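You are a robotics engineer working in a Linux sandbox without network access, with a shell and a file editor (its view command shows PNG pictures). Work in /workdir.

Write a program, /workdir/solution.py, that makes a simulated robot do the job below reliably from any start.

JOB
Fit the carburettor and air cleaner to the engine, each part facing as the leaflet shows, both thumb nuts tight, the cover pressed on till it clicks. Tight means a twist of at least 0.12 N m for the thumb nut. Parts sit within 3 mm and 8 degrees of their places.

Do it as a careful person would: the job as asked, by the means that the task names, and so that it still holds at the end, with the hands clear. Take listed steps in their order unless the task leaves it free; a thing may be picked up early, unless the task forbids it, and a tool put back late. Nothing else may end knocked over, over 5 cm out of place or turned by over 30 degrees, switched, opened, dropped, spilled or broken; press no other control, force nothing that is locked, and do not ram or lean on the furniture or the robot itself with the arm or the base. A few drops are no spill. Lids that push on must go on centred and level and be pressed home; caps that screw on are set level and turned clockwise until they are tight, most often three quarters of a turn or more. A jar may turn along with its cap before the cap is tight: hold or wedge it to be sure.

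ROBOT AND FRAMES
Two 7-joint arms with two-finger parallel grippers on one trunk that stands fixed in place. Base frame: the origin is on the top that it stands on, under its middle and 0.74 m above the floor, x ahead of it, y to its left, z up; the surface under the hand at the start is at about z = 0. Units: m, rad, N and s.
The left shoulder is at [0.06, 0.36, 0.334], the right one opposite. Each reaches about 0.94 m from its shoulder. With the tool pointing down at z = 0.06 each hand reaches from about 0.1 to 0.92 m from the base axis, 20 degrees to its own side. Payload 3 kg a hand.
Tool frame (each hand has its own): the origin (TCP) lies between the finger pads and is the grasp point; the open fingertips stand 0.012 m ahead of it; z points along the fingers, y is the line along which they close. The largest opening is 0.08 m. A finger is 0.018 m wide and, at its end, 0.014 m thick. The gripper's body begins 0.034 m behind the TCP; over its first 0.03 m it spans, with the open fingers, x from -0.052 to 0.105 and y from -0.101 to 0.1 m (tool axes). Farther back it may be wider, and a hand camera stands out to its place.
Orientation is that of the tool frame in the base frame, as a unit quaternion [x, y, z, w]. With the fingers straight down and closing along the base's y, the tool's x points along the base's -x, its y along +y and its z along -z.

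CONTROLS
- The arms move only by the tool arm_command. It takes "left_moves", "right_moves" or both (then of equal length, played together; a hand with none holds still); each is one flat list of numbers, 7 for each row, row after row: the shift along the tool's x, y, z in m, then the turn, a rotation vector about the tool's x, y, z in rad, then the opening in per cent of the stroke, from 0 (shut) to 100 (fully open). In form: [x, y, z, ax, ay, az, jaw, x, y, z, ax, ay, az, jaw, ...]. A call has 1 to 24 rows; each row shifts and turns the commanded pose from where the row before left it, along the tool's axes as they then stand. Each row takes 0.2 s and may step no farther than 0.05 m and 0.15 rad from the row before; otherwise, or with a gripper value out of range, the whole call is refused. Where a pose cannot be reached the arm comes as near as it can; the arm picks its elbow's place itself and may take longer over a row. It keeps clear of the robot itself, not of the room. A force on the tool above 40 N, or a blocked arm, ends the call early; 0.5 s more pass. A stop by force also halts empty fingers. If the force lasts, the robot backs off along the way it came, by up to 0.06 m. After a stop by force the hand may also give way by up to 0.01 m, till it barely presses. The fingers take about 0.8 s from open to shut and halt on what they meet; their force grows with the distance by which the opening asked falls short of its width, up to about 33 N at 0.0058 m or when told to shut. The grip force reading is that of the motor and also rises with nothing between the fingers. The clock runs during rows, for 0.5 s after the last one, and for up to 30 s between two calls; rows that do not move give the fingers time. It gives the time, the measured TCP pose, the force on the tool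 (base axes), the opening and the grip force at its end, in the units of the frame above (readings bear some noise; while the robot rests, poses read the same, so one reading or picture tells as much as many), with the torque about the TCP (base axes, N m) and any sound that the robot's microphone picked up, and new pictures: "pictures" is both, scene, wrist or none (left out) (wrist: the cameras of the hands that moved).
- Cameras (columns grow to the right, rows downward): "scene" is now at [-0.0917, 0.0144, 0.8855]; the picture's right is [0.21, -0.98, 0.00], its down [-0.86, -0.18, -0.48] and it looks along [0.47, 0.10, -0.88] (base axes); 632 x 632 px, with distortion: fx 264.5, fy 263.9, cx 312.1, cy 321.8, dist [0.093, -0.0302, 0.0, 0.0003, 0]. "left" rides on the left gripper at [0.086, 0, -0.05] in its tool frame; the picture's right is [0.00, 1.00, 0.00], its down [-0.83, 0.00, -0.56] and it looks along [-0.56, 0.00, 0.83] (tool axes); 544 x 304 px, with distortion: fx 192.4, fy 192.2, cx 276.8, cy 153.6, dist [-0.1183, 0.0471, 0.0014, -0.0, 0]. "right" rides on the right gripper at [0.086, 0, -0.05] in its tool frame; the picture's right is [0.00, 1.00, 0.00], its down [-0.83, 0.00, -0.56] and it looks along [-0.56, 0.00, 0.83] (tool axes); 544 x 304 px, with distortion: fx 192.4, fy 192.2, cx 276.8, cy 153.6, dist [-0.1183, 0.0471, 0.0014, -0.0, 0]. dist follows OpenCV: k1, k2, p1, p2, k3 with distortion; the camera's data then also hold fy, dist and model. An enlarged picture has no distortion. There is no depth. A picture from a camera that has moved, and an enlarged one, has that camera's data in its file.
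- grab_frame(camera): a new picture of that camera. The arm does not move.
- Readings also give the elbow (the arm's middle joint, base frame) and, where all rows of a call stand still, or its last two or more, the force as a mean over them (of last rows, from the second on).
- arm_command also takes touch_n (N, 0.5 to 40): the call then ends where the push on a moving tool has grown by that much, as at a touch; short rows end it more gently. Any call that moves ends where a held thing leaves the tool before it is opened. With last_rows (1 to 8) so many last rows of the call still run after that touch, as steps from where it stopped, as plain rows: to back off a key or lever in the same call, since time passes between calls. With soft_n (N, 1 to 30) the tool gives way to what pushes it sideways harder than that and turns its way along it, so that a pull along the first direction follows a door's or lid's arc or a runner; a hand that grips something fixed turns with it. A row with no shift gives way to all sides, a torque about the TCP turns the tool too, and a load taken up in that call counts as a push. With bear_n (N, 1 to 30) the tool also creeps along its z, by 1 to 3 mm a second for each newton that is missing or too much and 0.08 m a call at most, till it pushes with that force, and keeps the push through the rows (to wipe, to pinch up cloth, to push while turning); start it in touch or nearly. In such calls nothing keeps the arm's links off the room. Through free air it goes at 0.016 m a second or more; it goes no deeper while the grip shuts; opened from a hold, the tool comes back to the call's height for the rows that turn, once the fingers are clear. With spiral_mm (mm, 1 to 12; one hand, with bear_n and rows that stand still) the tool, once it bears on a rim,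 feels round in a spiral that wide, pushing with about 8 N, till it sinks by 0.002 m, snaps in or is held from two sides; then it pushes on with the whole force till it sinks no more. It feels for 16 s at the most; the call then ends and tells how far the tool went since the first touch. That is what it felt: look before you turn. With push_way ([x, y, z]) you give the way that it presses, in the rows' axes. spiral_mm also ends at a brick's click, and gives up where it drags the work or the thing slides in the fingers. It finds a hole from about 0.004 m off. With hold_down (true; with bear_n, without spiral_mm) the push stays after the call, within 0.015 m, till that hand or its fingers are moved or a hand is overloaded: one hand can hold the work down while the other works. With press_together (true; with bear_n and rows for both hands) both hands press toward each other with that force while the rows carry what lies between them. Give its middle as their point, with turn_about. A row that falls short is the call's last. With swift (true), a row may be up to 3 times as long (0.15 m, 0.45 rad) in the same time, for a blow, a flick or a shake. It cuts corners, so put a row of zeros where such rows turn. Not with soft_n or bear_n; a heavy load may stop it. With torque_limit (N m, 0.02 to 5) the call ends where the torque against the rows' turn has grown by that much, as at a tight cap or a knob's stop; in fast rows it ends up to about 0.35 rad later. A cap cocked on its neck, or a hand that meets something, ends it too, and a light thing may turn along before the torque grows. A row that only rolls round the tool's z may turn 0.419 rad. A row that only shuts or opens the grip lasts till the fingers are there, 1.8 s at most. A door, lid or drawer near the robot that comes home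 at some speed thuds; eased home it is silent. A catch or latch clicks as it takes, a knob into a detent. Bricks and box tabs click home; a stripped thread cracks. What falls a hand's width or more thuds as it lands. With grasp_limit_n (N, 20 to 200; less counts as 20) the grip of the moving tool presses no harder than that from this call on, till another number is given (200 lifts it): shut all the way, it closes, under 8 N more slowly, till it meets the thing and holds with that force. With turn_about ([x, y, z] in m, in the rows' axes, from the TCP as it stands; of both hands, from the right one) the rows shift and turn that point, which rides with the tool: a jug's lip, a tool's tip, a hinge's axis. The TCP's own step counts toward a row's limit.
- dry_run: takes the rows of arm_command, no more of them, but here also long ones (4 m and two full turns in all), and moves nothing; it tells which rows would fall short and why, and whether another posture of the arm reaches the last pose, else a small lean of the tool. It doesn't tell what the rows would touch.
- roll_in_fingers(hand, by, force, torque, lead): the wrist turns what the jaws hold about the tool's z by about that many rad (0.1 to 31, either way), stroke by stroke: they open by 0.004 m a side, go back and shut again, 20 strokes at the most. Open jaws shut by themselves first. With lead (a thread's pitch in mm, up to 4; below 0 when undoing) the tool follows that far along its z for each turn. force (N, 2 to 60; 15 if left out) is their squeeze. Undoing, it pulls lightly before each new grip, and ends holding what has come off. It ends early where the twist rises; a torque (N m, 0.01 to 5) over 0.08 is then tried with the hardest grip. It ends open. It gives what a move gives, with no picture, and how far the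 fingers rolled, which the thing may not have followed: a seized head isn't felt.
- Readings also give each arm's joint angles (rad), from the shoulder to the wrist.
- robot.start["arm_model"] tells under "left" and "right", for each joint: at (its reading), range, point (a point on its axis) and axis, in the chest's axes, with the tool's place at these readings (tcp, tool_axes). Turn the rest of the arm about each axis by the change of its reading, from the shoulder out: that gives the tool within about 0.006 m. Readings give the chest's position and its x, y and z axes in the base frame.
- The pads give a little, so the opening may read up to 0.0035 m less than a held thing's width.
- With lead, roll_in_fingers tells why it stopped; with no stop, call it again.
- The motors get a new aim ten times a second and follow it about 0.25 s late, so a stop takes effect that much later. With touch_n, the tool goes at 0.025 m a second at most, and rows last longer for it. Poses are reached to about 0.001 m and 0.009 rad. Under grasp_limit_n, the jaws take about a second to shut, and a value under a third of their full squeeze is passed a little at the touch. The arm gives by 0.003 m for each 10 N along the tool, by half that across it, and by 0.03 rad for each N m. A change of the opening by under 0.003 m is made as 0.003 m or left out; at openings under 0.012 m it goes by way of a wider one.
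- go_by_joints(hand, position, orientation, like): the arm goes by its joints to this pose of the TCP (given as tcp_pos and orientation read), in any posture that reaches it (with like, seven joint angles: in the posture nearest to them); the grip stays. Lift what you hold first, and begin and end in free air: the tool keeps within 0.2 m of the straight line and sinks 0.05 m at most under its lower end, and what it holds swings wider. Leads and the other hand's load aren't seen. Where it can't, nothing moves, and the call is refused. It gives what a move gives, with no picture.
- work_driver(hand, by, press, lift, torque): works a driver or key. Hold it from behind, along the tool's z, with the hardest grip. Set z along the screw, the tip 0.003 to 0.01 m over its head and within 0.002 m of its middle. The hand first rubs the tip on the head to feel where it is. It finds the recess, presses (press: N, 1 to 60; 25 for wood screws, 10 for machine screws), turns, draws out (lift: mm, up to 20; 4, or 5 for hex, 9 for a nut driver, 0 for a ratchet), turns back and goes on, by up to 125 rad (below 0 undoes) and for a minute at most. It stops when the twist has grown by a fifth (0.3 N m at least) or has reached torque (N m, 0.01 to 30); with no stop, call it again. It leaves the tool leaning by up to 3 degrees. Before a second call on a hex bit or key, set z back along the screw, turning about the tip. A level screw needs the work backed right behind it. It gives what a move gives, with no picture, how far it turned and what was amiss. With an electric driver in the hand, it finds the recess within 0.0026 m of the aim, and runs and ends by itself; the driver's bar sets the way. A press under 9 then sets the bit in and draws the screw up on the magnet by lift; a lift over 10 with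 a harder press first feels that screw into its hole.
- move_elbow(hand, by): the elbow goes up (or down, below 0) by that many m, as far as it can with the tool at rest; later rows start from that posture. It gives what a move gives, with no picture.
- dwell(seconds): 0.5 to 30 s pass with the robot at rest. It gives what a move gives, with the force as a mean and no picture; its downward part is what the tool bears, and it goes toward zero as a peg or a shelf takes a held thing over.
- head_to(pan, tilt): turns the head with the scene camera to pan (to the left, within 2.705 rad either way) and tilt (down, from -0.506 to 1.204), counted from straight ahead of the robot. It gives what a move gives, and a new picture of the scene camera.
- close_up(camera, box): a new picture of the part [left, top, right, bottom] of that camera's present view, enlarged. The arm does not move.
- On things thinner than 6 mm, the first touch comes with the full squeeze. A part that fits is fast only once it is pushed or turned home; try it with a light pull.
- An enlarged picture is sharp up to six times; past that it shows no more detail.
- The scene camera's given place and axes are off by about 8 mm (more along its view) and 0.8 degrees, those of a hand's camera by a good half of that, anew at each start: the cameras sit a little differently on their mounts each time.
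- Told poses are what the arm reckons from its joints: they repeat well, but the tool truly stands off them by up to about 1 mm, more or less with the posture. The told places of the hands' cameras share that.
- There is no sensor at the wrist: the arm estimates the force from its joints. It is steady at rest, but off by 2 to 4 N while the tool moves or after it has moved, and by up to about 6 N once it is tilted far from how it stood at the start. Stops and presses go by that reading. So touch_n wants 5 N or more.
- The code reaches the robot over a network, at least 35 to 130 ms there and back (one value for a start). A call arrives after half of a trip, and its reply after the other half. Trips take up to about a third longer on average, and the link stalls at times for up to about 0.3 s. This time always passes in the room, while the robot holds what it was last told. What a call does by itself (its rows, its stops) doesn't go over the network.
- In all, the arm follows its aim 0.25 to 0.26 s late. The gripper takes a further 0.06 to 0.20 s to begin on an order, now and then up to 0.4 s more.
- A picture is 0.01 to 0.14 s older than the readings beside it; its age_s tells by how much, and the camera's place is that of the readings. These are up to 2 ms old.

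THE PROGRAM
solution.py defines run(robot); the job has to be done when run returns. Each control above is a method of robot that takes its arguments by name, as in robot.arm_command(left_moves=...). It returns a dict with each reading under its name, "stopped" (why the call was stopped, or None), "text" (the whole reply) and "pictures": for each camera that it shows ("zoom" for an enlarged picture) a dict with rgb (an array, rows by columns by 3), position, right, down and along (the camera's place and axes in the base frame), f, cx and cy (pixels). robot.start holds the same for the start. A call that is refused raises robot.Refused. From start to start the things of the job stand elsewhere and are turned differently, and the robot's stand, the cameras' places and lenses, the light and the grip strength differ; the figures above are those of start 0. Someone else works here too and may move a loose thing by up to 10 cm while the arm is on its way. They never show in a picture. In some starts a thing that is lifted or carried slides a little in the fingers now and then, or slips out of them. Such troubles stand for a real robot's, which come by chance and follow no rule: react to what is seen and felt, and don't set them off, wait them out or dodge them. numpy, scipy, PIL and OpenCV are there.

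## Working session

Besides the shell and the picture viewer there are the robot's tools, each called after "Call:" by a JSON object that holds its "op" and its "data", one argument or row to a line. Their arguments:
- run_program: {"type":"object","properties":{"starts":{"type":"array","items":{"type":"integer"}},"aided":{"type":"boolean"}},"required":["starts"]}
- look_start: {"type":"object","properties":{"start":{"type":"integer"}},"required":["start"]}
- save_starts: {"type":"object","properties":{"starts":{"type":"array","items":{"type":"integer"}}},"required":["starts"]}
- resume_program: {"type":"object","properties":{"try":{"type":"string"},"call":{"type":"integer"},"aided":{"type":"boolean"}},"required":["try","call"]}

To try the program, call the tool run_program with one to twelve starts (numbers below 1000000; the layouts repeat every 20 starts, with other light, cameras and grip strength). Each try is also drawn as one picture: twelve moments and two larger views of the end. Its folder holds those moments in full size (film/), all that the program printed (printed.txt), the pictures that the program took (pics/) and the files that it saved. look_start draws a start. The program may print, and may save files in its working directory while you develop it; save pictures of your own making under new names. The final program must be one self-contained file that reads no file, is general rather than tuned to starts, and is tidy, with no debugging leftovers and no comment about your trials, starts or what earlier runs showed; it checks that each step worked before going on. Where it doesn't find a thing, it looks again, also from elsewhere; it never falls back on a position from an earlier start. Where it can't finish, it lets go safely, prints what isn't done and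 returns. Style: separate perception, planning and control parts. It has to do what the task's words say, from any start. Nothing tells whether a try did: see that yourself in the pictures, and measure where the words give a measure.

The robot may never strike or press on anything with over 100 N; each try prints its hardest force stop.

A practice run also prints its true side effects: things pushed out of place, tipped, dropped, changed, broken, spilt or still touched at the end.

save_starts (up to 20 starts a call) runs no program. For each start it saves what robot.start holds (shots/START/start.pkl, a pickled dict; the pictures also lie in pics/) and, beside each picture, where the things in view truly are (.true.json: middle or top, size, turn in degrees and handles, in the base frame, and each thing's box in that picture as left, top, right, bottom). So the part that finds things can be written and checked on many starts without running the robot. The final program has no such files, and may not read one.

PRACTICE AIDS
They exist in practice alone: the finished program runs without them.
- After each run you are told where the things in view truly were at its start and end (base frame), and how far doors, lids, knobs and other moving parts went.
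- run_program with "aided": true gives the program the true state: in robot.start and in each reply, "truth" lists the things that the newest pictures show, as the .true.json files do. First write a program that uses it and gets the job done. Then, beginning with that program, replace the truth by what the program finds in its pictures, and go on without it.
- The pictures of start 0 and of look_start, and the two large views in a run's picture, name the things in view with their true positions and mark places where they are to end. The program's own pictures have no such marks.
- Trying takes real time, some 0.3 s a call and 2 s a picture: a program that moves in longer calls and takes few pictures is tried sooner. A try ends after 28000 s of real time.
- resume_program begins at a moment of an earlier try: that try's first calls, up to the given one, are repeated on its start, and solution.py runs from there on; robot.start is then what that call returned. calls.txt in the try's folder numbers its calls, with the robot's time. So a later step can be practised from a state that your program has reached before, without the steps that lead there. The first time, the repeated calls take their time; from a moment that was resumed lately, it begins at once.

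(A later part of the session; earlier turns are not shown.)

Call:
{"op": "run_program", "data": {
  "starts": [153,154,155,156,157,158,159,160,161,162,163,164]
}}

```text
start 153: the program ran to its end; ended at 587 s after 433 calls; force stops 1, the hardest at 43 N; side effects: none; picture: runs/030_start153/film.png
truly, at the start (base frame, m): intake gasket middle [0.29, 0.225, 0.02], turned -90.0 degrees; insulator block middle [0.209, 0.316, 0.014], turned -43.0 degrees; baffle plate middle [0.299, 0.415, 0.031], turned -90.0 degrees; intake gasket middle [0.37, 0.225, 0.02], turned -90.0 degrees; new carburettor middle [0.427, 0.361, 0.027], turned -44.0 degrees; filter base middle [0.437, -0.145, 0.017], turned -90.0 degrees; pleated element middle [0.469, -0.331, 0.026], turned -60.0 degrees; pre-filter sleeve middle [0.278, -0.132, 0.025], turned 16.0 degrees; thumb nut middle [0.247, 0.145, 0.019], turned -126.0 degrees; thumb nut middle [0.236, 0.041, 0.019], turned -146.0 degrees; filter cover middle [0.268, -0.366, 0.035], turned 31.0 degrees; intake leaflet middle [0.647, 0.017, 0.133], turned -90.0 degrees; short engine middle [0.375, 0.055, 0.09], turned -90.0 degrees; intake kit board middle [0.375, 0.05, 0.01], turned -90.0 degrees
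truly, at the end (base frame, m): new carburettor middle [0.368, 0.053, 0.136], turned -90.0 degrees; filter base middle [0.376, 0.051, 0.16], turned -90.0 degrees; filter cover middle [0.376, 0.051, 0.185], turned 122.0 degrees; short engine middle [0.375, 0.055, 0.09], turned -90.0 degrees; intake kit board middle [0.375, 0.05, 0.01], turned -90.0 degrees; intake leaflet middle [0.647, 0.017, 0.133], turned -90.0 degrees; towel middle [0.338, 0.604, 0.022], its own corners [[0.307, 0.686, 0.003], [0.23, 0.609, 0.008], [0.449, 0.548, 0.003], [0.395, 0.674, 0.021]], 25% lying open
insulator block: the insulator block had to be laid out afresh
filter element: stopped (right hand): the held thing left the tool
The carburettor and the air cleaner are fitted.

start 154: the program ran to its end; ended at 592 s after 420 calls; force stops 1, the hardest at 41 N; side effects: none; picture: runs/030_start154/film.png
truly, at the start (base frame, m): intake gasket middle [0.29, 0.225, 0.02], turned -90.0 degrees; insulator block middle [0.214, 0.399, 0.014], turned -78.0 degrees; baffle plate middle [0.299, 0.415, 0.031], turned -90.0 degrees; intake gasket middle [0.37, 0.225, 0.02], turned -90.0 degrees; new carburettor middle [0.475, 0.357, 0.027], turned -40.0 degrees; filter base middle [0.437, -0.145, 0.017], turned -90.0 degrees; pleated element middle [0.521, -0.294, 0.026], turned 57.0 degrees; pre-filter sleeve middle [0.288, -0.14, 0.025], turned -90.0 degrees; thumb nut middle [0.253, 0.131, 0.019], turned 75.0 degrees; thumb nut middle [0.167, -0.121, 0.009], turned 9.0 degrees; filter cover middle [0.293, -0.377, 0.036], turned -16.0 degrees; intake leaflet middle [0.64, 0.069, 0.133], turned -89.0 degrees; towel middle [0.338, 0.604, 0.022], its own corners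 [[0.307, 0.686, 0.003], [0.23, 0.609, 0.008], [0.449, 0.548, 0.003], [0.395, 0.674, 0.021]], 25% lying open
truly, at the end (base frame, m): new carburettor middle [0.369, 0.053, 0.136], turned -91.0 degrees; filter base middle [0.376, 0.05, 0.16], turned -90.0 degrees; filter cover middle [0.376, 0.05, 0.185], turned 70.0 degrees; short engine middle [0.375, 0.055, 0.09], turned -90.0 degrees; intake kit board middle [0.375, 0.05, 0.01], turned -90.0 degrees; intake leaflet middle [0.64, 0.069, 0.133], turned -89.0 degrees; towel middle [0.338, 0.604, 0.022], its own corners [[0.307, 0.686, 0.003], [0.23, 0.609, 0.008], [0.449, 0.548, 0.003], [0.395, 0.674, 0.021]], 25% lying open
insulator block: the insulator block had to be laid out afresh
filter base: it lies otherwise than it seemed
The carburettor and the air cleaner are fitted.

start 155: the program ran to its end; ended at 553 s after 408 calls; force stops 1, the hardest at 43 N; side effects: none; picture: runs/030_start155/film.png
truly, at the start (base frame, m): intake gasket middle [0.29, 0.225, 0.02], turned -90.0 degrees; insulator block middle [0.259, 0.327, 0.018], turned 37.0 degrees; baffle plate middle [0.299, 0.415, 0.031], turned -90.0 degrees; intake gasket middle [0.37, 0.225, 0.02], turned -90.0 degrees; new carburettor middle [0.488, 0.348, 0.027], turned -156.0 degrees; filter base middle [0.437, -0.145, 0.017], turned -90.0 degrees; pleated element middle [0.463, -0.307, 0.026], turned -172.0 degrees; pre-filter sleeve middle [0.288, -0.14, 0.025], turned -90.0 degrees; thumb nut middle [0.366, 0.37, 0.019], turned 46.0 degrees; thumb nut middle [0.247, 0.028, 0.019], turned -79.0 degrees; filter cover middle [0.238, -0.366, 0.034], turned 91.0 degrees; intake leaflet middle [0.64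, 0.034, 0.133], turned -91.0 degrees; short engine middle [0.375, 0.055, 0.09], turned -90.0 degrees; intake kit board middle [0.375, 0.05, 0.01], turned -90.0 degrees; towel middle [0.338, 0.604, 0.022], its own corners [[0.307, 0.686, 0.003], [0.23, 0.609, 0.008], [0.449, 0.548, 0.003], [0.395, 0.674, 0.021]], 25% lying open
truly, at the end (base frame, m): intake gasket middle [0.376, 0.05, 0.099], turned -90.0 degrees; baffle plate middle [0.374, 0.049, 0.128], turned -90.0 degrees; intake gasket middle [0.375, 0.05, 0.118], turned -90.0 degrees; new carburettor middle [0.369, 0.052, 0.136], turned -90.0 degrees; filter base middle [0.376, 0.05, 0.16], turned -90.0 degrees; thumb nut middle [0.375, 0.072, 0.165], turned -46.0 degrees; filter cover middle [0.376, 0.05, 0.185], turned -179.0 degrees; short engine middle [0.375, 0.055, 0.09], turned -90.0 degrees; intake kit board middle [0.375, 0.05, 0.01], turned -90.0 degrees; intake leaflet middle [0.64, 0.034, 0.133], turned -91.0 degrees; towel middle [0.338, 0.604, 0.022], its own corners [[0.307, 0.686, 0.003], [0.23, 0.609, 0.008], [0.449, 0.548, 0.003], [0.395, 0.674, 0.021]], 25% lying open
The carburettor and the air cleaner are fitted.

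start 156: the program ran to its end; ended at 581 s after 408 calls; force stops 1, the hardest at 41 N; side effects: none; picture: runs/030_start156/film.png
truly, at the start (base frame, m): intake gasket middle [0.29, 0.225, 0.02], turned -90.0 degrees; insulator block middle [0.184, 0.168, 0.008], turned -69.0 degrees; baffle plate middle [0.299, 0.415, 0.031], turned -90.0 degrees; intake gasket middle [0.37, 0.225, 0.02], turned -90.0 degrees; new carburettor middle [0.43, 0.366, 0.027], turned 79.0 degrees; filter base middle [0.437, -0.145, 0.017], turned -90.0 degrees; pleated element middle [0.508, -0.342, 0.024], turned 42.0 degrees; pre-filter sleeve middle [0.306, -0.136, 0.025], turned -5.0 degrees; thumb nut middle [0.287, 0.132, 0.019], turned -2.0 degrees; thumb nut middle [0.194, 0.059, 0.009], turned -163.0 degrees; filter cover middle [0.305, -0.341, 0.038], turned -162.0 degrees; intake leaflet middle [0.652, -0.002, 0.133], turned -91.0 degrees
truly, at the end (base frame, m): new carburettor middle [0.368, 0.053, 0.136], turned -90.0 degrees; filter base middle [0.376, 0.05, 0.16], turned -90.0 degrees; filter cover middle [0.376, 0.05, 0.185], turned -71.0 degrees; short engine middle [0.375, 0.055, 0.09], turned -90.0 degrees; intake kit board middle [0.375, 0.05, 0.01], turned -90.0 degrees; intake leaflet middle [0.652, -0.002, 0.133], turned -91.0 degrees; towel middle [0.338, 0.604, 0.022], its own corners [[0.307, 0.686, 0.003], [0.23, 0.609, 0.008], [0.449, 0.548, 0.003], [0.395, 0.674, 0.021]], 25% lying open
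The carburettor and the air cleaner are fitted.

start 157: the program ran to its end; ended at 558 s after 395 calls; force stops 1, the hardest at 44 N; side effects: none; picture: runs/030_start157/film.png
truly, at the start (base frame, m): intake gasket middle [0.29, 0.075, 0.02], turned -90.0 degrees; insulator block middle [0.176, 0.044, 0.008], turned 55.0 degrees; baffle plate middle [0.299, 0.265, 0.031], turned -90.0 degrees; intake gasket middle [0.37, 0.075, 0.02], turned -90.0 degrees; new carburettor middle [0.421, 0.219, 0.027], turned 78.0 degrees; filter base middle [0.465, -0.292, 0.017], turned -5.0 degrees; pleated element middle [0.491, -0.456, 0.026], turned 50.0 degrees; pre-filter sleeve middle [0.288, -0.29, 0.025], turned -90.0 degrees; thumb nut middle [0.233, -0.058, 0.019], turned 115.0 degrees; thumb nut middle [0.178, -0.143, 0.009], turned -46.0 degrees; filter cover middle [0.249, -0.465, 0.037], turned -25.0 degrees; intake leaflet middle [0.649, -0.072, 0.133], turned -91.0 degrees; short engine middle [0.375, -0.095, 0.09], turned -90.0 degrees; intake kit board middle [0.375, -0.1, 0.01], turned -90.0 degrees
truly, at the end (base frame, m): new carburettor middle [0.369, -0.098, 0.136], turned -90.0 degrees; filter base middle [0.376, -0.1, 0.16], turned 90.0 degrees; pleated element middle [0.375, -0.1, 0.173], turned 92.0 degrees; filter cover middle [0.376, -0.1, 0.185], turned 79.0 degrees; short engine middle [0.375, -0.095, 0.09], turned -90.0 degrees; intake kit board middle [0.375, -0.1, 0.01], turned -90.0 degrees; intake leaflet middle [0.649, -0.072, 0.133], turned -91.0 degrees; towel middle [0.338, 0.454, 0.022], its own corners [[0.307, 0.536, 0.003], [0.23, 0.459, 0.008], [0.449, 0.398, 0.003], [0.395, 0.524, 0.021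]], 25% lying open
The carburettor and the air cleaner are fitted.

start 158: the program ran to its end; ended at 566 s after 415 calls; force stops 0; side effects: none; picture: runs/030_start158/film.png
truly, at the start (base frame, m): intake gasket middle [0.29, 0.225, 0.02], turned -90.0 degrees; insulator block middle [0.216, 0.177, 0.015], turned -107.0 degrees; baffle plate middle [0.299, 0.415, 0.031], turned -90.0 degrees; intake gasket middle [0.37, 0.225, 0.02], turned -90.0 degrees; new carburettor middle [0.461, 0.28, 0.027], turned -33.0 degrees; filter base middle [0.437, -0.145, 0.017], turned -90.0 degrees; pleated element middle [0.532, -0.318, 0.025], turned -81.0 degrees; pre-filter sleeve middle [0.288, -0.14, 0.025], turned -90.0 degrees; thumb nut middle [0.28, 0.132, 0.019], turned -108.0 degrees; thumb nut middle [0.274, 0.044, 0.019], turned 93.0 degrees; filter cover middle [0.242, -0.34, 0.035], turned -19.0 degrees; intake leaflet middle [0.647, 0.031, 0.133], turned -90.0 degrees; short engine middle [0.375, 0.055, 0.09], turned -90.0 degrees; intake kit board middle [0.375, 0.05, 0.01], turned -90.0 degrees
truly, at the end (base frame, m): intake gasket middle [0.375, 0.05, 0.099], turned -90.0 degrees; new carburettor middle [0.369, 0.052, 0.136], turned -90.0 degrees; filter base middle [0.375, 0.05, 0.16], turned -89.0 degrees; pleated element middle [0.376, 0.05, 0.173], turned 12.0 degrees; filter cover middle [0.375, 0.05, 0.185], turned 66.0 degrees; short engine middle [0.375, 0.055, 0.09], turned -90.0 degrees; intake kit board middle [0.375, 0.05, 0.01], turned -90.0 degrees; intake leaflet middle [0.647, 0.031, 0.133], turned -90.0 degrees; towel middle [0.338, 0.604, 0.022], its own corners [[0.307, 0.686, 0.003], [0.23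, 0.609, 0.008], [0.449, 0.548, 0.003], [0.395, 0.674, 0.021]], 25% lying open
filter element: stopped in row 4 (right hand): the held thing left the tool
The carburettor and the air cleaner are fitted.

start 159: the program ran to its end; ended at 549 s after 388 calls; force stops 0; side effects: none; picture: runs/030_start159/film.png
truly, at the start (base frame, m): intake gasket middle [0.29, 0.025, 0.02], turned -90.0 degrees; insulator block middle [0.262, 0.129, 0.018], turned 147.0 degrees; baffle plate middle [0.299, 0.215, 0.031], turned -90.0 degrees; intake gasket middle [0.37, 0.025, 0.02], turned -90.0 degrees; new carburettor middle [0.441, 0.158, 0.027], turned -155.0 degrees; filter base middle [0.437, -0.345, 0.017], turned -90.0 degrees; pleated element middle [0.505, -0.548, 0.024], turned -114.0 degrees; pre-filter sleeve middle [0.288, -0.34, 0.025], turned -90.0 degrees; thumb nut middle [0.229, -0.096, 0.019], turned -42.0 degrees; thumb nut middle [0.228, -0.162, 0.019], turned -72.0 degrees; filter cover middle [0.279, -0.555, 0.037], turned -176.0 degrees; intake leaflet middle [0.644, -0.129, 0.133], turned -91.0 degrees; short engine middle [0.375, -0.145, 0.09], turned -90.0 degrees; intake kit board middle [0.375, -0.15, 0.01], turned -90.0 degrees
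truly, at the end (base frame, m): intake gasket middle [0.374, -0.15, 0.099], turned -90.0 degrees; new carburettor middle [0.369, -0.148, 0.136], turned -90.0 degrees; filter base middle [0.375, -0.149, 0.16], turned -90.0 degrees; pleated element middle [0.375, -0.149, 0.173], turned 24.0 degrees; filter cover middle [0.375, -0.149, 0.185], turned -37.0 degrees; short engine middle [0.375, -0.145, 0.09], turned -90.0 degrees; intake kit board middle [0.375, -0.15, 0.01], turned -90.0 degrees; intake leaflet middle [0.644, -0.129, 0.133], turned -91.0 degrees; towel middle [0.338, 0.404, 0.022], its own corners [[0.307, 0.486, 0.003], [0.23, 0.409, 0.008], [0.449, 0.348, 0.003], [0.395, 0.474, 0.021]], 25% lying open
The carburettor and the air cleaner are fitted.

start 160: the program ran to its end; ended at 724 s after 512 calls; force stops 1, the hardest at 42 N; side effects: none; picture: runs/030_start160/film.png
truly, at the start (base frame, m): intake gasket middle [0.29, 0.325, 0.02], turned -90.0 degrees; baffle plate middle [0.299, 0.515, 0.031], turned -90.0 degrees; intake gasket middle [0.37, 0.325, 0.02], turned -90.0 degrees; new carburettor middle [0.456, 0.409, 0.027], turned 158.0 degrees; filter base middle [0.437, -0.045, 0.017], turned -90.0 degrees; pleated element middle [0.458, -0.244, 0.026], turned -144.0 degrees; pre-filter sleeve middle [0.288, -0.04, 0.025], turned -90.0 degrees; thumb nut middle [0.206, 0.206, 0.008], turned -90.0 degrees; thumb nut middle [0.185, 0.012, 0.009], turned -80.0 degrees; filter cover middle [0.224, -0.217, 0.035], turned 141.0 degrees; intake leaflet middle [0.643, 0.186, 0.133], turned -89.0 degrees; short engine middle [0.375, 0.155, 0.09], turned -90.0 degrees; intake kit board middle [0.375, 0.15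, 0.01], turned -90.0 degrees; towel middle [0.338, 0.704, 0.022], its own corners [[0.307, 0.786, 0.003], [0.23, 0.709, 0.008], [0.449, 0.648, 0.003], [0.395, 0.774, 0.021]], 25% lying open
truly, at the end (base frame, m): baffle plate middle [0.375, 0.15, 0.128], turned -90.0 degrees; intake gasket middle [0.375, 0.15, 0.099], turned -90.0 degrees; new carburettor middle [0.369, 0.152, 0.136], turned -90.0 degrees; filter base middle [0.375, 0.151, 0.16], turned -90.0 degrees; filter cover middle [0.375, 0.151, 0.185], turned 101.0 degrees; short engine middle [0.375, 0.155, 0.09], turned -90.0 degrees; intake kit board middle [0.375, 0.15, 0.01], turned -90.0 degrees; intake leaflet middle [0.643, 0.186, 0.133], turned -89.0 degrees
insulator block: the insulator block had to be laid out afresh
thumb nut: it lies otherwise than it seemed
thumb nut: the thumb nut had to be laid out afresh
thumb nut: it lies otherwise than it seemed
thumb nut: the thumb nut had to be laid out afresh
filter element: stopped (right hand): the held thing left the tool
filter element: stopped in row 6 (right hand): the held thing left the tool
The carburettor and the air cleaner are fitted.

start 161: the program ran to its end; ended at 594 s after 411 calls; force stops 1, the hardest at 43 N; side effects: none; picture: runs/030_start161/film.png
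truly, at the start (base frame, m): intake gasket middle [0.29, 0.225, 0.02], turned -90.0 degrees; insulator block middle [0.211, 0.436, 0.014], turned -43.0 degrees; baffle plate middle [0.299, 0.415, 0.031], turned -90.0 degrees; intake gasket middle [0.37, 0.225, 0.02], turned -90.0 degrees; new carburettor middle [0.455, 0.32, 0.027], turned -156.0 degrees; filter base middle [0.437, -0.145, 0.017], turned -90.0 degrees; pleated element middle [0.516, -0.302, 0.026], turned -96.0 degrees; pre-filter sleeve middle [0.288, -0.14, 0.025], turned -90.0 degrees; thumb nut middle [0.382, 0.365, 0.019], turned 5.0 degrees; thumb nut middle [0.185, 0.073, 0.009], turned 144.0 degrees; filter cover middle [0.271, -0.307, 0.038], turned -143.0 degrees; intake leaflet middle [0.645, 0.05, 0.133], turned -90.0 degrees; short engine middle [0.375, 0.055, 0.09], turned -90.0 degrees; intake kit board middle [0.375, 0.05, 0.01], turned -90.0 degrees; towel middle [0.338, 0.604, 0.022], its own corners [[0.307, 0.686, 0.003], [0.23, 0.609, 0.008], [0.449, 0.548, 0.003], [0.395, 0.674, 0.021]], 25% lying open
truly, at the end (base frame, m): intake gasket middle [0.376, 0.05, 0.118], turned -90.0 degrees; new carburettor middle [0.369, 0.052, 0.136], turned -90.0 degrees; filter base middle [0.376, 0.05, 0.16], turned -90.0 degrees; pleated element middle [0.375, 0.05, 0.173], turned -47.0 degrees; thumb nut middle [0.375, 0.072, 0.165], turned -85.0 degrees; filter cover middle [0.376, 0.05, 0.185], turned -96.0 degrees; short engine middle [0.375, 0.055, 0.09], turned -90.0 degrees; intake kit board middle [0.375, 0.05, 0.01], turned -90.0 degrees; intake leaflet middle [0.645, 0.05, 0.133], turned -90.0 degrees; towel middle [0.338, 0.604, 0.022], its own corners [[0.307, 0.686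, 0.003], [0.23, 0.609, 0.008], [0.449, 0.548, 0.003], [0.395, 0.674, 0.021]], 25% lying open
insulator block: the insulator block had to be laid out afresh
The carburettor and the air cleaner are fitted.

start 162: the program ran to its end; ended at 678 s after 500 calls; force stops 2, the hardest at 60 N; side effects: none; picture: runs/030_start162/film.png
truly, at the start (base frame, m): intake gasket middle [0.29, 0.225, 0.02], turned -90.0 degrees; insulator block middle [0.217, 0.388, 0.015], turned 115.0 degrees; baffle plate middle [0.299, 0.415, 0.031], turned -90.0 degrees; intake gasket middle [0.37, 0.225, 0.02], turned -90.0 degrees; new carburettor middle [0.428, 0.365, 0.027], turned 95.0 degrees; filter base middle [0.437, -0.145, 0.017], turned -90.0 degrees; pleated element middle [0.462, -0.328, 0.026], turned 109.0 degrees; pre-filter sleeve middle [0.233, -0.131, 0.025], turned 93.0 degrees; thumb nut middle [0.286, 0.106, 0.019], turned -172.0 degrees; thumb nut middle [0.229, -0.039, 0.019], turned -91.0 degrees; filter cover middle [0.254, -0.317, 0.037], turned 65.0 degrees; intake leaflet middle [0.648, 0.048, 0.133], turned -92.0 degrees; towel middle [0.338, 0.604, 0.022], its own corners [[0.307, 0.686, 0.003], [0.23, 0.609, 0.008], [0.449, 0.548, 0.003], [0.395, 0.674, 0.021]], 25% lying open; short engine middle [0.375, 0.055, 0.09], turned -90.0 degrees
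truly, at the end (base frame, m): intake gasket middle [0.375, 0.05, 0.099], turned -90.0 degrees; new carburettor middle [0.369, 0.053, 0.136], turned -91.0 degrees; filter base middle [0.375, 0.051, 0.16], turned -90.0 degrees; filter cover middle [0.375, 0.051, 0.185], turned 149.0 degrees; short engine middle [0.375, 0.055, 0.09], turned -90.0 degrees; intake kit board middle [0.375, 0.05, 0.01], turned -90.0 degrees; intake leaflet middle [0.648, 0.048, 0.133], turned -92.0 degrees; towel middle [0.338, 0.604, 0.022], its own corners [[0.307, 0.686, 0.003], [0.23, 0.609, 0.008], [0.449, 0.548, 0.003], [0.395, 0.674, 0.021]], 25% lying open
insulator block: the insulator block had to be laid out afresh
insulator block: the fingers touched something on the way down
insulator block: the fingers touched something on the way down
filter base: it has shifted in the fingers
thumb nut: it lies otherwise than it seemed
thumb nut: it lies otherwise than it seemed
The carburettor and the air cleaner are fitted.

start 163: the program ran to its end; ended at 580 s after 410 calls; force stops 1, the hardest at 40 N; side effects: none; picture: runs/030_start163/film.png
truly, at the start (base frame, m): intake gasket middle [0.29, 0.225, 0.02], turned -90.0 degrees; insulator block middle [0.195, 0.28, 0.013], turned -2.0 degrees; baffle plate middle [0.299, 0.415, 0.031], turned -90.0 degrees; intake gasket middle [0.37, 0.225, 0.02], turned -90.0 degrees; new carburettor middle [0.421, 0.385, 0.027], turned 103.0 degrees; filter base middle [0.437, -0.145, 0.017], turned -90.0 degrees; pleated element middle [0.466, -0.354, 0.026], turned 103.0 degrees; pre-filter sleeve middle [0.288, -0.14, 0.025], turned -90.0 degrees; thumb nut middle [0.262, 0.11, 0.019], turned -90.0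 degrees; thumb nut middle [0.201, -0.115, 0.009], turned -100.0 degrees; filter cover middle [0.295, -0.314, 0.038], turned -165.0 degrees; intake leaflet middle [0.646, 0.049, 0.133], turned -89.0 degrees
truly, at the end (base frame, m): baffle plate middle [0.374, 0.05, 0.128], turned -90.0 degrees; intake gasket middle [0.375, 0.05, 0.099], turned -90.0 degrees; new carburettor middle [0.369, 0.052, 0.136], turned -90.0 degrees; filter base middle [0.375, 0.051, 0.16], turned -90.0 degrees; pleated element middle [0.375, 0.051, 0.173], turned 145.0 degrees; pre-filter sleeve middle [0.375, 0.05, 0.172], turned -90.0 degrees; filter cover middle [0.375, 0.051, 0.185], turned -75.0 degrees; short engine middle [0.375, 0.055, 0.09], turned -90.0 degrees; intake kit board middle [0.375, 0.05, 0.01], turned -90.0 degrees; intake leaflet middle [0.646, 0.049, 0.133], turned -89.0 degrees; towel middle [0.338, 0.604, 0.022], its own corners [[0.307, 0.686, 0.003], [0.23, 0.609, 0.008], [0.449, 0.548, 0.003], [0.395, 0.674, 0.021]], 25% lying open
insulator block: the insulator block had to be laid out afresh
The carburettor and the air cleaner are fitted.

start 164: the program ran to its end; ended at 630 s after 467 calls; force stops 1, the hardest at 48 N; side effects: none; picture: runs/030_start164/film.png
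truly, at the start (base frame, m): intake gasket middle [0.29, 0.125, 0.02], turned -90.0 degrees; insulator block middle [0.22, 0.259, 0.016], turned -110.0 degrees; baffle plate middle [0.299, 0.315, 0.031], turned -90.0 degrees; intake gasket middle [0.37, 0.125, 0.02], turned -90.0 degrees; new carburettor middle [0.441, 0.238, 0.027], turned 149.0 degrees; filter base middle [0.437, -0.245, 0.017], turned -90.0 degrees; pleated element middle [0.471, -0.375, 0.026], turned 74.0 degrees; pre-filter sleeve middle [0.288, -0.24, 0.025], turned -90.0 degrees; thumb nut middle [0.33, 0.256, 0.019], turned 81.0 degrees; thumb nut middle [0.174, -0.205, 0.009], turned -173.0 degrees; filter cover middle [0.259, -0.398, 0.038], turned -136.0 degrees; intake leaflet middle [0.643, -0.029, 0.133], turned -91.0 degrees; short engine middle [0.375, -0.045, 0.09], turned -90.0 degrees; intake kit board middle [0.375, -0.05, 0.01], turned -90.0 degrees
truly, at the end (base frame, m): filter base middle [0.375, -0.05, 0.16], turned -91.0 degrees; filter cover middle [0.375, -0.05, 0.185], turned -89.0 degrees; short engine middle [0.375, -0.045, 0.09], turned -90.0 degrees; intake kit board middle [0.375, -0.05, 0.01], turned -90.0 degrees; intake leaflet middle [0.643, -0.029, 0.133], turned -91.0 degrees; towel middle [0.338, 0.504, 0.022], its own corners [[0.307, 0.586, 0.003], [0.23, 0.509, 0.008], [0.449, 0.448, 0.003], [0.395, 0.574, 0.021]], 25% lying open
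insulator block: the insulator block had to be laid out afresh
carburettor: stopped (left hand): the held thing left the tool
carburettor: stopped in row 7 (left hand): the held thing left the tool
The carburettor and the air cleaner are fitted.
```

```bash
cd /workdir; cp solution.py solution_final_030.bak; ls runs/030_start162 runs/030_start162/film; ls runs/030_start162/pics | wc -l; ls runs/030_start162/pics | head -6; head -c 1500 runs/030_start162/calls.txt; echo; grep -n -i -E "stop|heard" runs/030_start162/calls.txt | cut -c1-260 | head -40
```

```text
runs/030_start162:
calls.txt
film
film.png
pics
printed.txt
solution.py

runs/030_start162/film:
00_0s.png
01_22s.png
02_57s.png
03_83s.png
04_123s.png
05_155s.png
06_219s.png
07_274s.png
08_382s.png
09_477s.png
10_619s.png
11_678s.png
368
000_left.json
000_left.png
000_right.json
000_right.png
000_scene.json
000_scene.png
1 2.2 s go_by_joints
2 3.6 s go_by_joints
3 3.6 s close_up
4 5.4 s go_by_joints
5 5.5 s close_up
6 5.7 s close_up
7 7.5 s go_by_joints
8 7.5 s close_up
9 10.3 s go_by_joints
10 10.4 s close_up
11 13.2 s go_by_joints
12 13.2 s close_up
13 16.7 s go_by_joints
14 16.9 s close_up
15 20.0 s go_by_joints
16 20.1 s close_up
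17 22.0 s go_by_joints
18 22.1 s close_up
19 22.2 s close_up
20 22.5 s close_up
21 22.7 s close_up
22 22.8 s close_up
23 23.0 s close_up
24 23.3 s close_up
25 23.6 s close_up
26 23.9 s close_up
27 24.1 s close_up
28 24.5 s close_up
29 24.7 s close_up
30 27.6 s go_by_joints
31 31.2 s go_by_joints
32 31.3 s close_up
33 34.1 s go_by_joints
34 34.1 s close_up
35 36.9 s go_by_joints
36 36.9 s close_up
37 40.4 s go_by_joints
38 40.5 s close_up
39 43.5 s go_by_joints
40 43.6 s close_up
41 45.6 s go_by_joints
42 45.6 s close_up
43 45.8 s close_up
44 46.1 s close_up
45 46.4 s close_up
46 46.7 s close_up
47 46.9 s close_up
48 47.1 s close_up
49 50.0 s go_by_joints
50 50.0 s dry_run
51 51.6 s arm_command
52 51.7 s close_up
53 54.5 s arm_command
54 54.6 s close_up
55 55.5 s arm_command
56 57.0 s arm_command
57 58.8 s arm_command
58 59.6 s arm_command
59 61.6 s arm_command
60 63.1 s go_by_joints
61 63.2 s dry_run
62 63.4 s close_up
63 63.5 s close_up
64 64.9 s arm_command
65 65.0 s close_up
66 65.8 s arm_command
67 67.4 s arm_command
68 67.5 s close_up
69 70.8 s arm_command
70 72.0 s arm_command
71 73.8 s arm_command
72 74.5 s arm_command
73 74.6 s close_up
74 78.1 s go_by_jo
```

View /workdir/runs/030_start162/film.png

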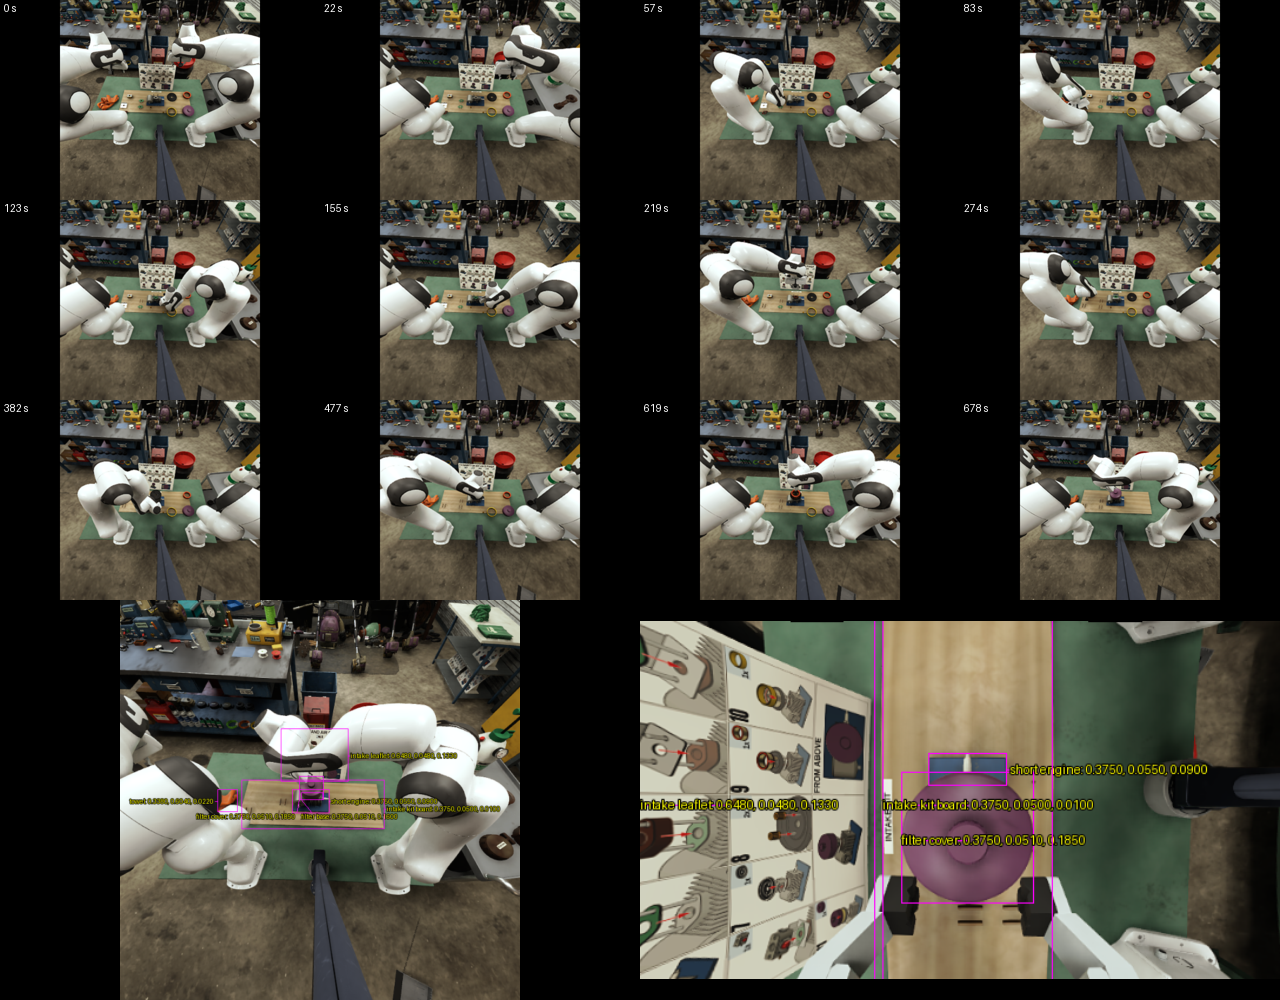

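```bash
cd /workdir && ls dev runs | head -150 | tr '\n' ' '; echo; sed -n 73,175p runs/030_start162/calls.txt | awk '{printf "%s:%s:%s  ",$1,$2,substr($4,1,5)} END{print ""}'; ls runs/030_start162/pics | grep png | sed -n 1,80p | tr '\n' ' '; cat runs/030_start162/pics/$(ls runs/030_start162/pics | grep json | sed -n 40p)
```

```text
dev: build.sh cal.pkl cal5.pkl cal6.pkl cal6r.pkl carb.pkl carve.py colours.pkl dimfit.py e1.py e2.py e3.py e4.py ev.sh harness.py kin0.py kin1.py knurl.pkl layouts.pkl layouts.py lg.sh lib0.py m1.py m2.py m3.py m4.py m5.py meas.py off.py sh.py slips.py st.py sub.py t1.py t10.py t11.py t12.py t13.py t14.py t15.py t16.py t17.py t18.py t19.py t2.py t20.py t21.py t22.py t23.py t24.py t25.py t26.py t27.py t28.py t29.py t3.py t30.py t31.py t32.py t33.py t4.py t5.py t6.py t7.py t8.py t9.py vw.py x1.py x10.py x2.py x3.py x4.py x5.py x6.py x7.py x8.py x9.py  runs: 002_start0 003_start1 004_start6 005_start12 005_start3 005_start7 006_start3 007_start19 008_start19 009_start19 010_start19 011_start19 012_start19 013_start19 014_start19 015_start20 015_start21 015_start22 015_start23 015_start24 015_start25 015_start26 015_start27 015_start28 015_start29 015_start30 015_start31 016_start19 016_start6 017_start40 017_start41 017_start42 017_start44 017_start48 017_start49 017_start50 017_start53 017_start54 017_start55 017_start58 017_start59 018_start60 018_start61 018_start62 018_start64 018_start66 018_start68 018_start69 018_start70 018_start71 018_start73 018_start74 018_start78 019_start60 019_start61 019_start62 019_start63 019_start64 019_start65 019_start66 019_start67 019_start68 019_start69 019_start70 019_start71 020_start61 020_start62 020_start64 020_start67 021_start80 
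73:74.6:close  74:78.1:go_by  75:78.2:dry_r  76:80.1:arm_c  77:80.2:close  78:83.3:arm_c  79:83.3:close  80:84.4:arm_c  81:86.0:arm_c  82:87.7:arm_c  83:88.6:arm_c  84:91.0:arm_c  85:94.3:go_by  86:94.4:dry_r  87:96.9:arm_c  88:99.0:arm_c  89:100.2:arm_c  90:101.8:arm_c  91:103.2:arm_c  92:107.6:go_by  93:111.1:go_by  94:111.2:close  95:116.4:go_by  96:116.4:dry_r  97:118.0:arm_c  98:118.1:close  99:120.9:arm_c  100:121.0:close  101:121.8:arm_c  102:123.4:arm_c  103:124.8:arm_c  104:126.4:arm_c  105:131.4:go_by  106:131.5:close  107:131.6:close  108:132.1:close  109:132.2:close  110:132.4:close  111:132.5:close  112:132.8:close  113:133.0:close  114:133.3:close  115:133.5:close  116:133.8:close  117:134.0:close  118:136.9:go_by  119:139.5:go_by  120:139.6:close  121:139.7:close  122:140.0:close  123:140.3:close  124:140.6:close  125:143.6:go_by  126:147.1:go_by  127:147.1:dry_r  128:148.7:arm_c  129:148.8:close  130:151.6:arm_c  131:151.7:close  132:152.6:arm_c  133:153.9:arm_c  134:155.3:arm_c  135:156.9:arm_c  136:158.6:go_by  137:158.6:close  138:158.7:close  139:159.1:close  140:159.3:close  141:159.4:close  142:159.6:close  143:159.8:close  144:160.1:close  145:160.3:close  146:160.5:close  147:160.8:close  148:161.2:close  149:161.3:close  150:164.3:go_by  151:166.8:go_by  152:166.9:close  153:167.0:close  154:167.2:close  155:167.5:close  156:167.8:close  157:170.7:go_by  158:174.3:go_by  159:174.4:dry_r  160:175.9:arm_c  161:176.0:close  162:178.8:arm_c  163:178.9:close  164:179.8:arm_c  165:181.3:arm_c  166:183.2:arm_c  167:184.0:arm_c  168:186.0:arm_c  169:188.8:go_by  170:188.9:dry_r  171:188.9:close  172:189.1:close  173:190.6:arm_c  174:190.7:close  175:191.5:arm_c  
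000_left.png 000_right.png 000_scene.png 003_zoom.png 006_zoom.png 007_zoom.png 009_zoom.png 011_zoom.png 014_zoom.png 017_zoom.png 019_zoom.png 022_zoom.png 023_zoom.png 024_zoom.png 025_zoom.png 026_zoom.png 027_zoom.png 028_zoom.png 029_zoom.png 030_zoom.png 031_zoom.png 032_zoom.png 033_zoom.png 037_zoom.png 040_zoom.png 042_zoom.png 045_zoom.png 047_zoom.png 050_zoom.png 051_zoom.png 052_zoom.png 053_zoom.png 054_zoom.png 055_zoom.png 056_zoom.png 061_zoom.png 063_zoom.png 073_zoom.png 074_zoom.png 076_zoom.png 079_zoom.png 085_zoom.png 090_zoom.png 093_zoom.png 112_zoom.png 117_zoom.png 119_zoom.png 127_zoom.png 128_zoom.png 129_zoom.png 130_zoom.png 131_zoom.png 132_zoom.png 133_zoom.png 134_zoom.png 135_zoom.png 136_zoom.png 137_zoom.png 138_zoom.png 142_zoom.png 143_zoom.png 144_zoom.png 145_zoom.png 146_zoom.png 152_zoom.png 154_zoom.png 161_zoom.png 162_zoom.png 163_zoom.png 164_zoom.png 165_zoom.png 166_zoom.png 167_zoom.png 168_zoom.png 169_zoom.png 170_zoom.png 171_zoom.png 172_zoom.png 173_zoom.png 177_zoom.png {"position": [0.3755, 0.137, 0.239], "right": [1.0, 0.0029, -0.0009], "down": [0.003, -0.8285, 0.56], "along": [0.0009, -0.56, -0.8285], "f": 526.3, "cx": 272.7, "cy": -23.1, "age_s": 0.028}
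```

```bash
cd /workdir && for r in runs/011* runs/012* runs/013* runs/014*; do echo "=== $r"; ls $r | tr '\n' ' '; echo; wc -l $r/printed.txt $r/solution.py; done; tail -45 runs/012*/solution.py | cut -c1-220; head -50 runs/012*/printed.txt | cut -c1-220
```

```text
=== runs/011_start19
calls.txt film film.png log.txt pics printed.txt solution.py 
   0 runs/011_start19/printed.txt
 116 runs/011_start19/solution.py
 116 total
=== runs/012_start19
calls.txt film film.png log.txt pics printed.txt solution.py 
   0 runs/012_start19/printed.txt
 121 runs/012_start19/solution.py
 121 total
=== runs/013_start19
calls.txt film film.png log.txt pics printed.txt solution.py 
   0 runs/013_start19/printed.txt
 125 runs/013_start19/solution.py
 125 total
=== runs/014_start19
calls.txt film film.png log.txt pics printed.txt solution.py 
   0 runs/014_start19/printed.txt
 123 runs/014_start19/solution.py
 123 total
        return R@s.tcp+t,R@s.R,np.stack(P,1),np.stack(A,1)
    def ik(s,p,R,q,iters=60,margin=0.03):
        q=q.copy()
        for it in range(iters):
            pp,RR,P,A=s.fk(q)
            e=np.c_[p-pp,0.3*Rot.from_matrix(R@RR.transpose(0,2,1)).as_rotvec()]
            J=np.concatenate([np.cross(A,pp[:,None]-P),0.3*A],2).transpose(0,2,1)
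            for k in range(2):
                dq=(J.transpose(0,2,1)@np.linalg.solve(J@J.transpose(0,2,1)+1e-4*np.eye(6),e[...,None]))[...,0]
                blk=((q<=s.lim[:,0]+margin+1e-6)&(dq<0))|((q>=s.lim[:,1]-margin-1e-6)&(dq>0))
                J=J*~blk[:,None,:]
            dq*=np.minimum(1,0.3/(np.abs(dq).max(1,keepdims=True)+1e-9))
            q=np.clip(q+dq,s.lim[:,0]+margin,s.lim[:,1]-margin)
        return q,np.linalg.norm(e,axis=1)
def seedq(c,side,p,R):
    sg=-1 if side=='left' else 1
    az=np.arctan2(p[1]-c.pt[0][1],p[0]-c.pt[0][0])
    q=np.array([[sg*az,0,0,2.3,0,0.6,a] for a in (-3,-1.5,0,1.5)])
    q,e=c.ik(np.asarray(p),R,q)
    k=np.argmin(e*1000+np.abs(q[:,2])+np.abs(q[:,4])+0.1*np.abs(q[:,6]+0.78))
    return q[k],e[k]
def goto(a,p,R):
    c=Chain(a.robot.start,a.side); q,e=seedq(c,a.side,p,R)
    try:
        r=a.robot.go_by_joints(hand=a.side,position=[float(v) for v in p],orientation=[float(v) for v in Rot.from_matrix(R).as_quat()],like=[float(v) for v in q])
        a.read(r); log('goto',np.round(p,3),'t',r['time_s'],'e',round(e,4),np.round(q,2),'->',np.round(a.q,2),np.round((a.p-p)*1000,1),r['stopped'])
    except a.robot.Refused as ex: print('REFUSED',ex)
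class Abort(Exception): pass
C=np.array([0.375,-0.1503,0.098])
def nut(robot):
    z=robot.close_up(camera='right',box=[200,100,340,250])
    return [ (t['name'][:6],t['centre'],t['yaw']) for t in z['truth'] if t['name'] in('thumb nut',) and t['centre'][0]>0.3]
def run(robot):
    A=Arm(robot,'right')
    r=robot.dwell(seconds=0.5); A.read(r)
    for by,tq in ((6.28,0.15),(3,0.15),(3,0.2),(3,0.3),(3,0.1)):
        r=robot.roll_in_fingers(hand='right',by=by,force=60,torque=tq,lead=1.0); A.read(r)
        log(by,tq,r['time_s'],A.p,A.T,A.width,r['stopped'],extra(r),nut(robot))
    A.move([A.p[0],A.p[1],0.1735+0.012-0.006])
    r=A.move(jaw=0,hold=5,grasp_limit_n=200); log('grip',r['right_grip_force'],A.T,nut(robot))
    for k in range(6):
        r=A.send([[0,0,0.0015,0,0,0,0]]*2)
        log(A.p,A.F,A.width,r['stopped'],extra(r))
        if r['stopped']: break
    A.move(jaw=32,hold=4); log(nut(robot))
```

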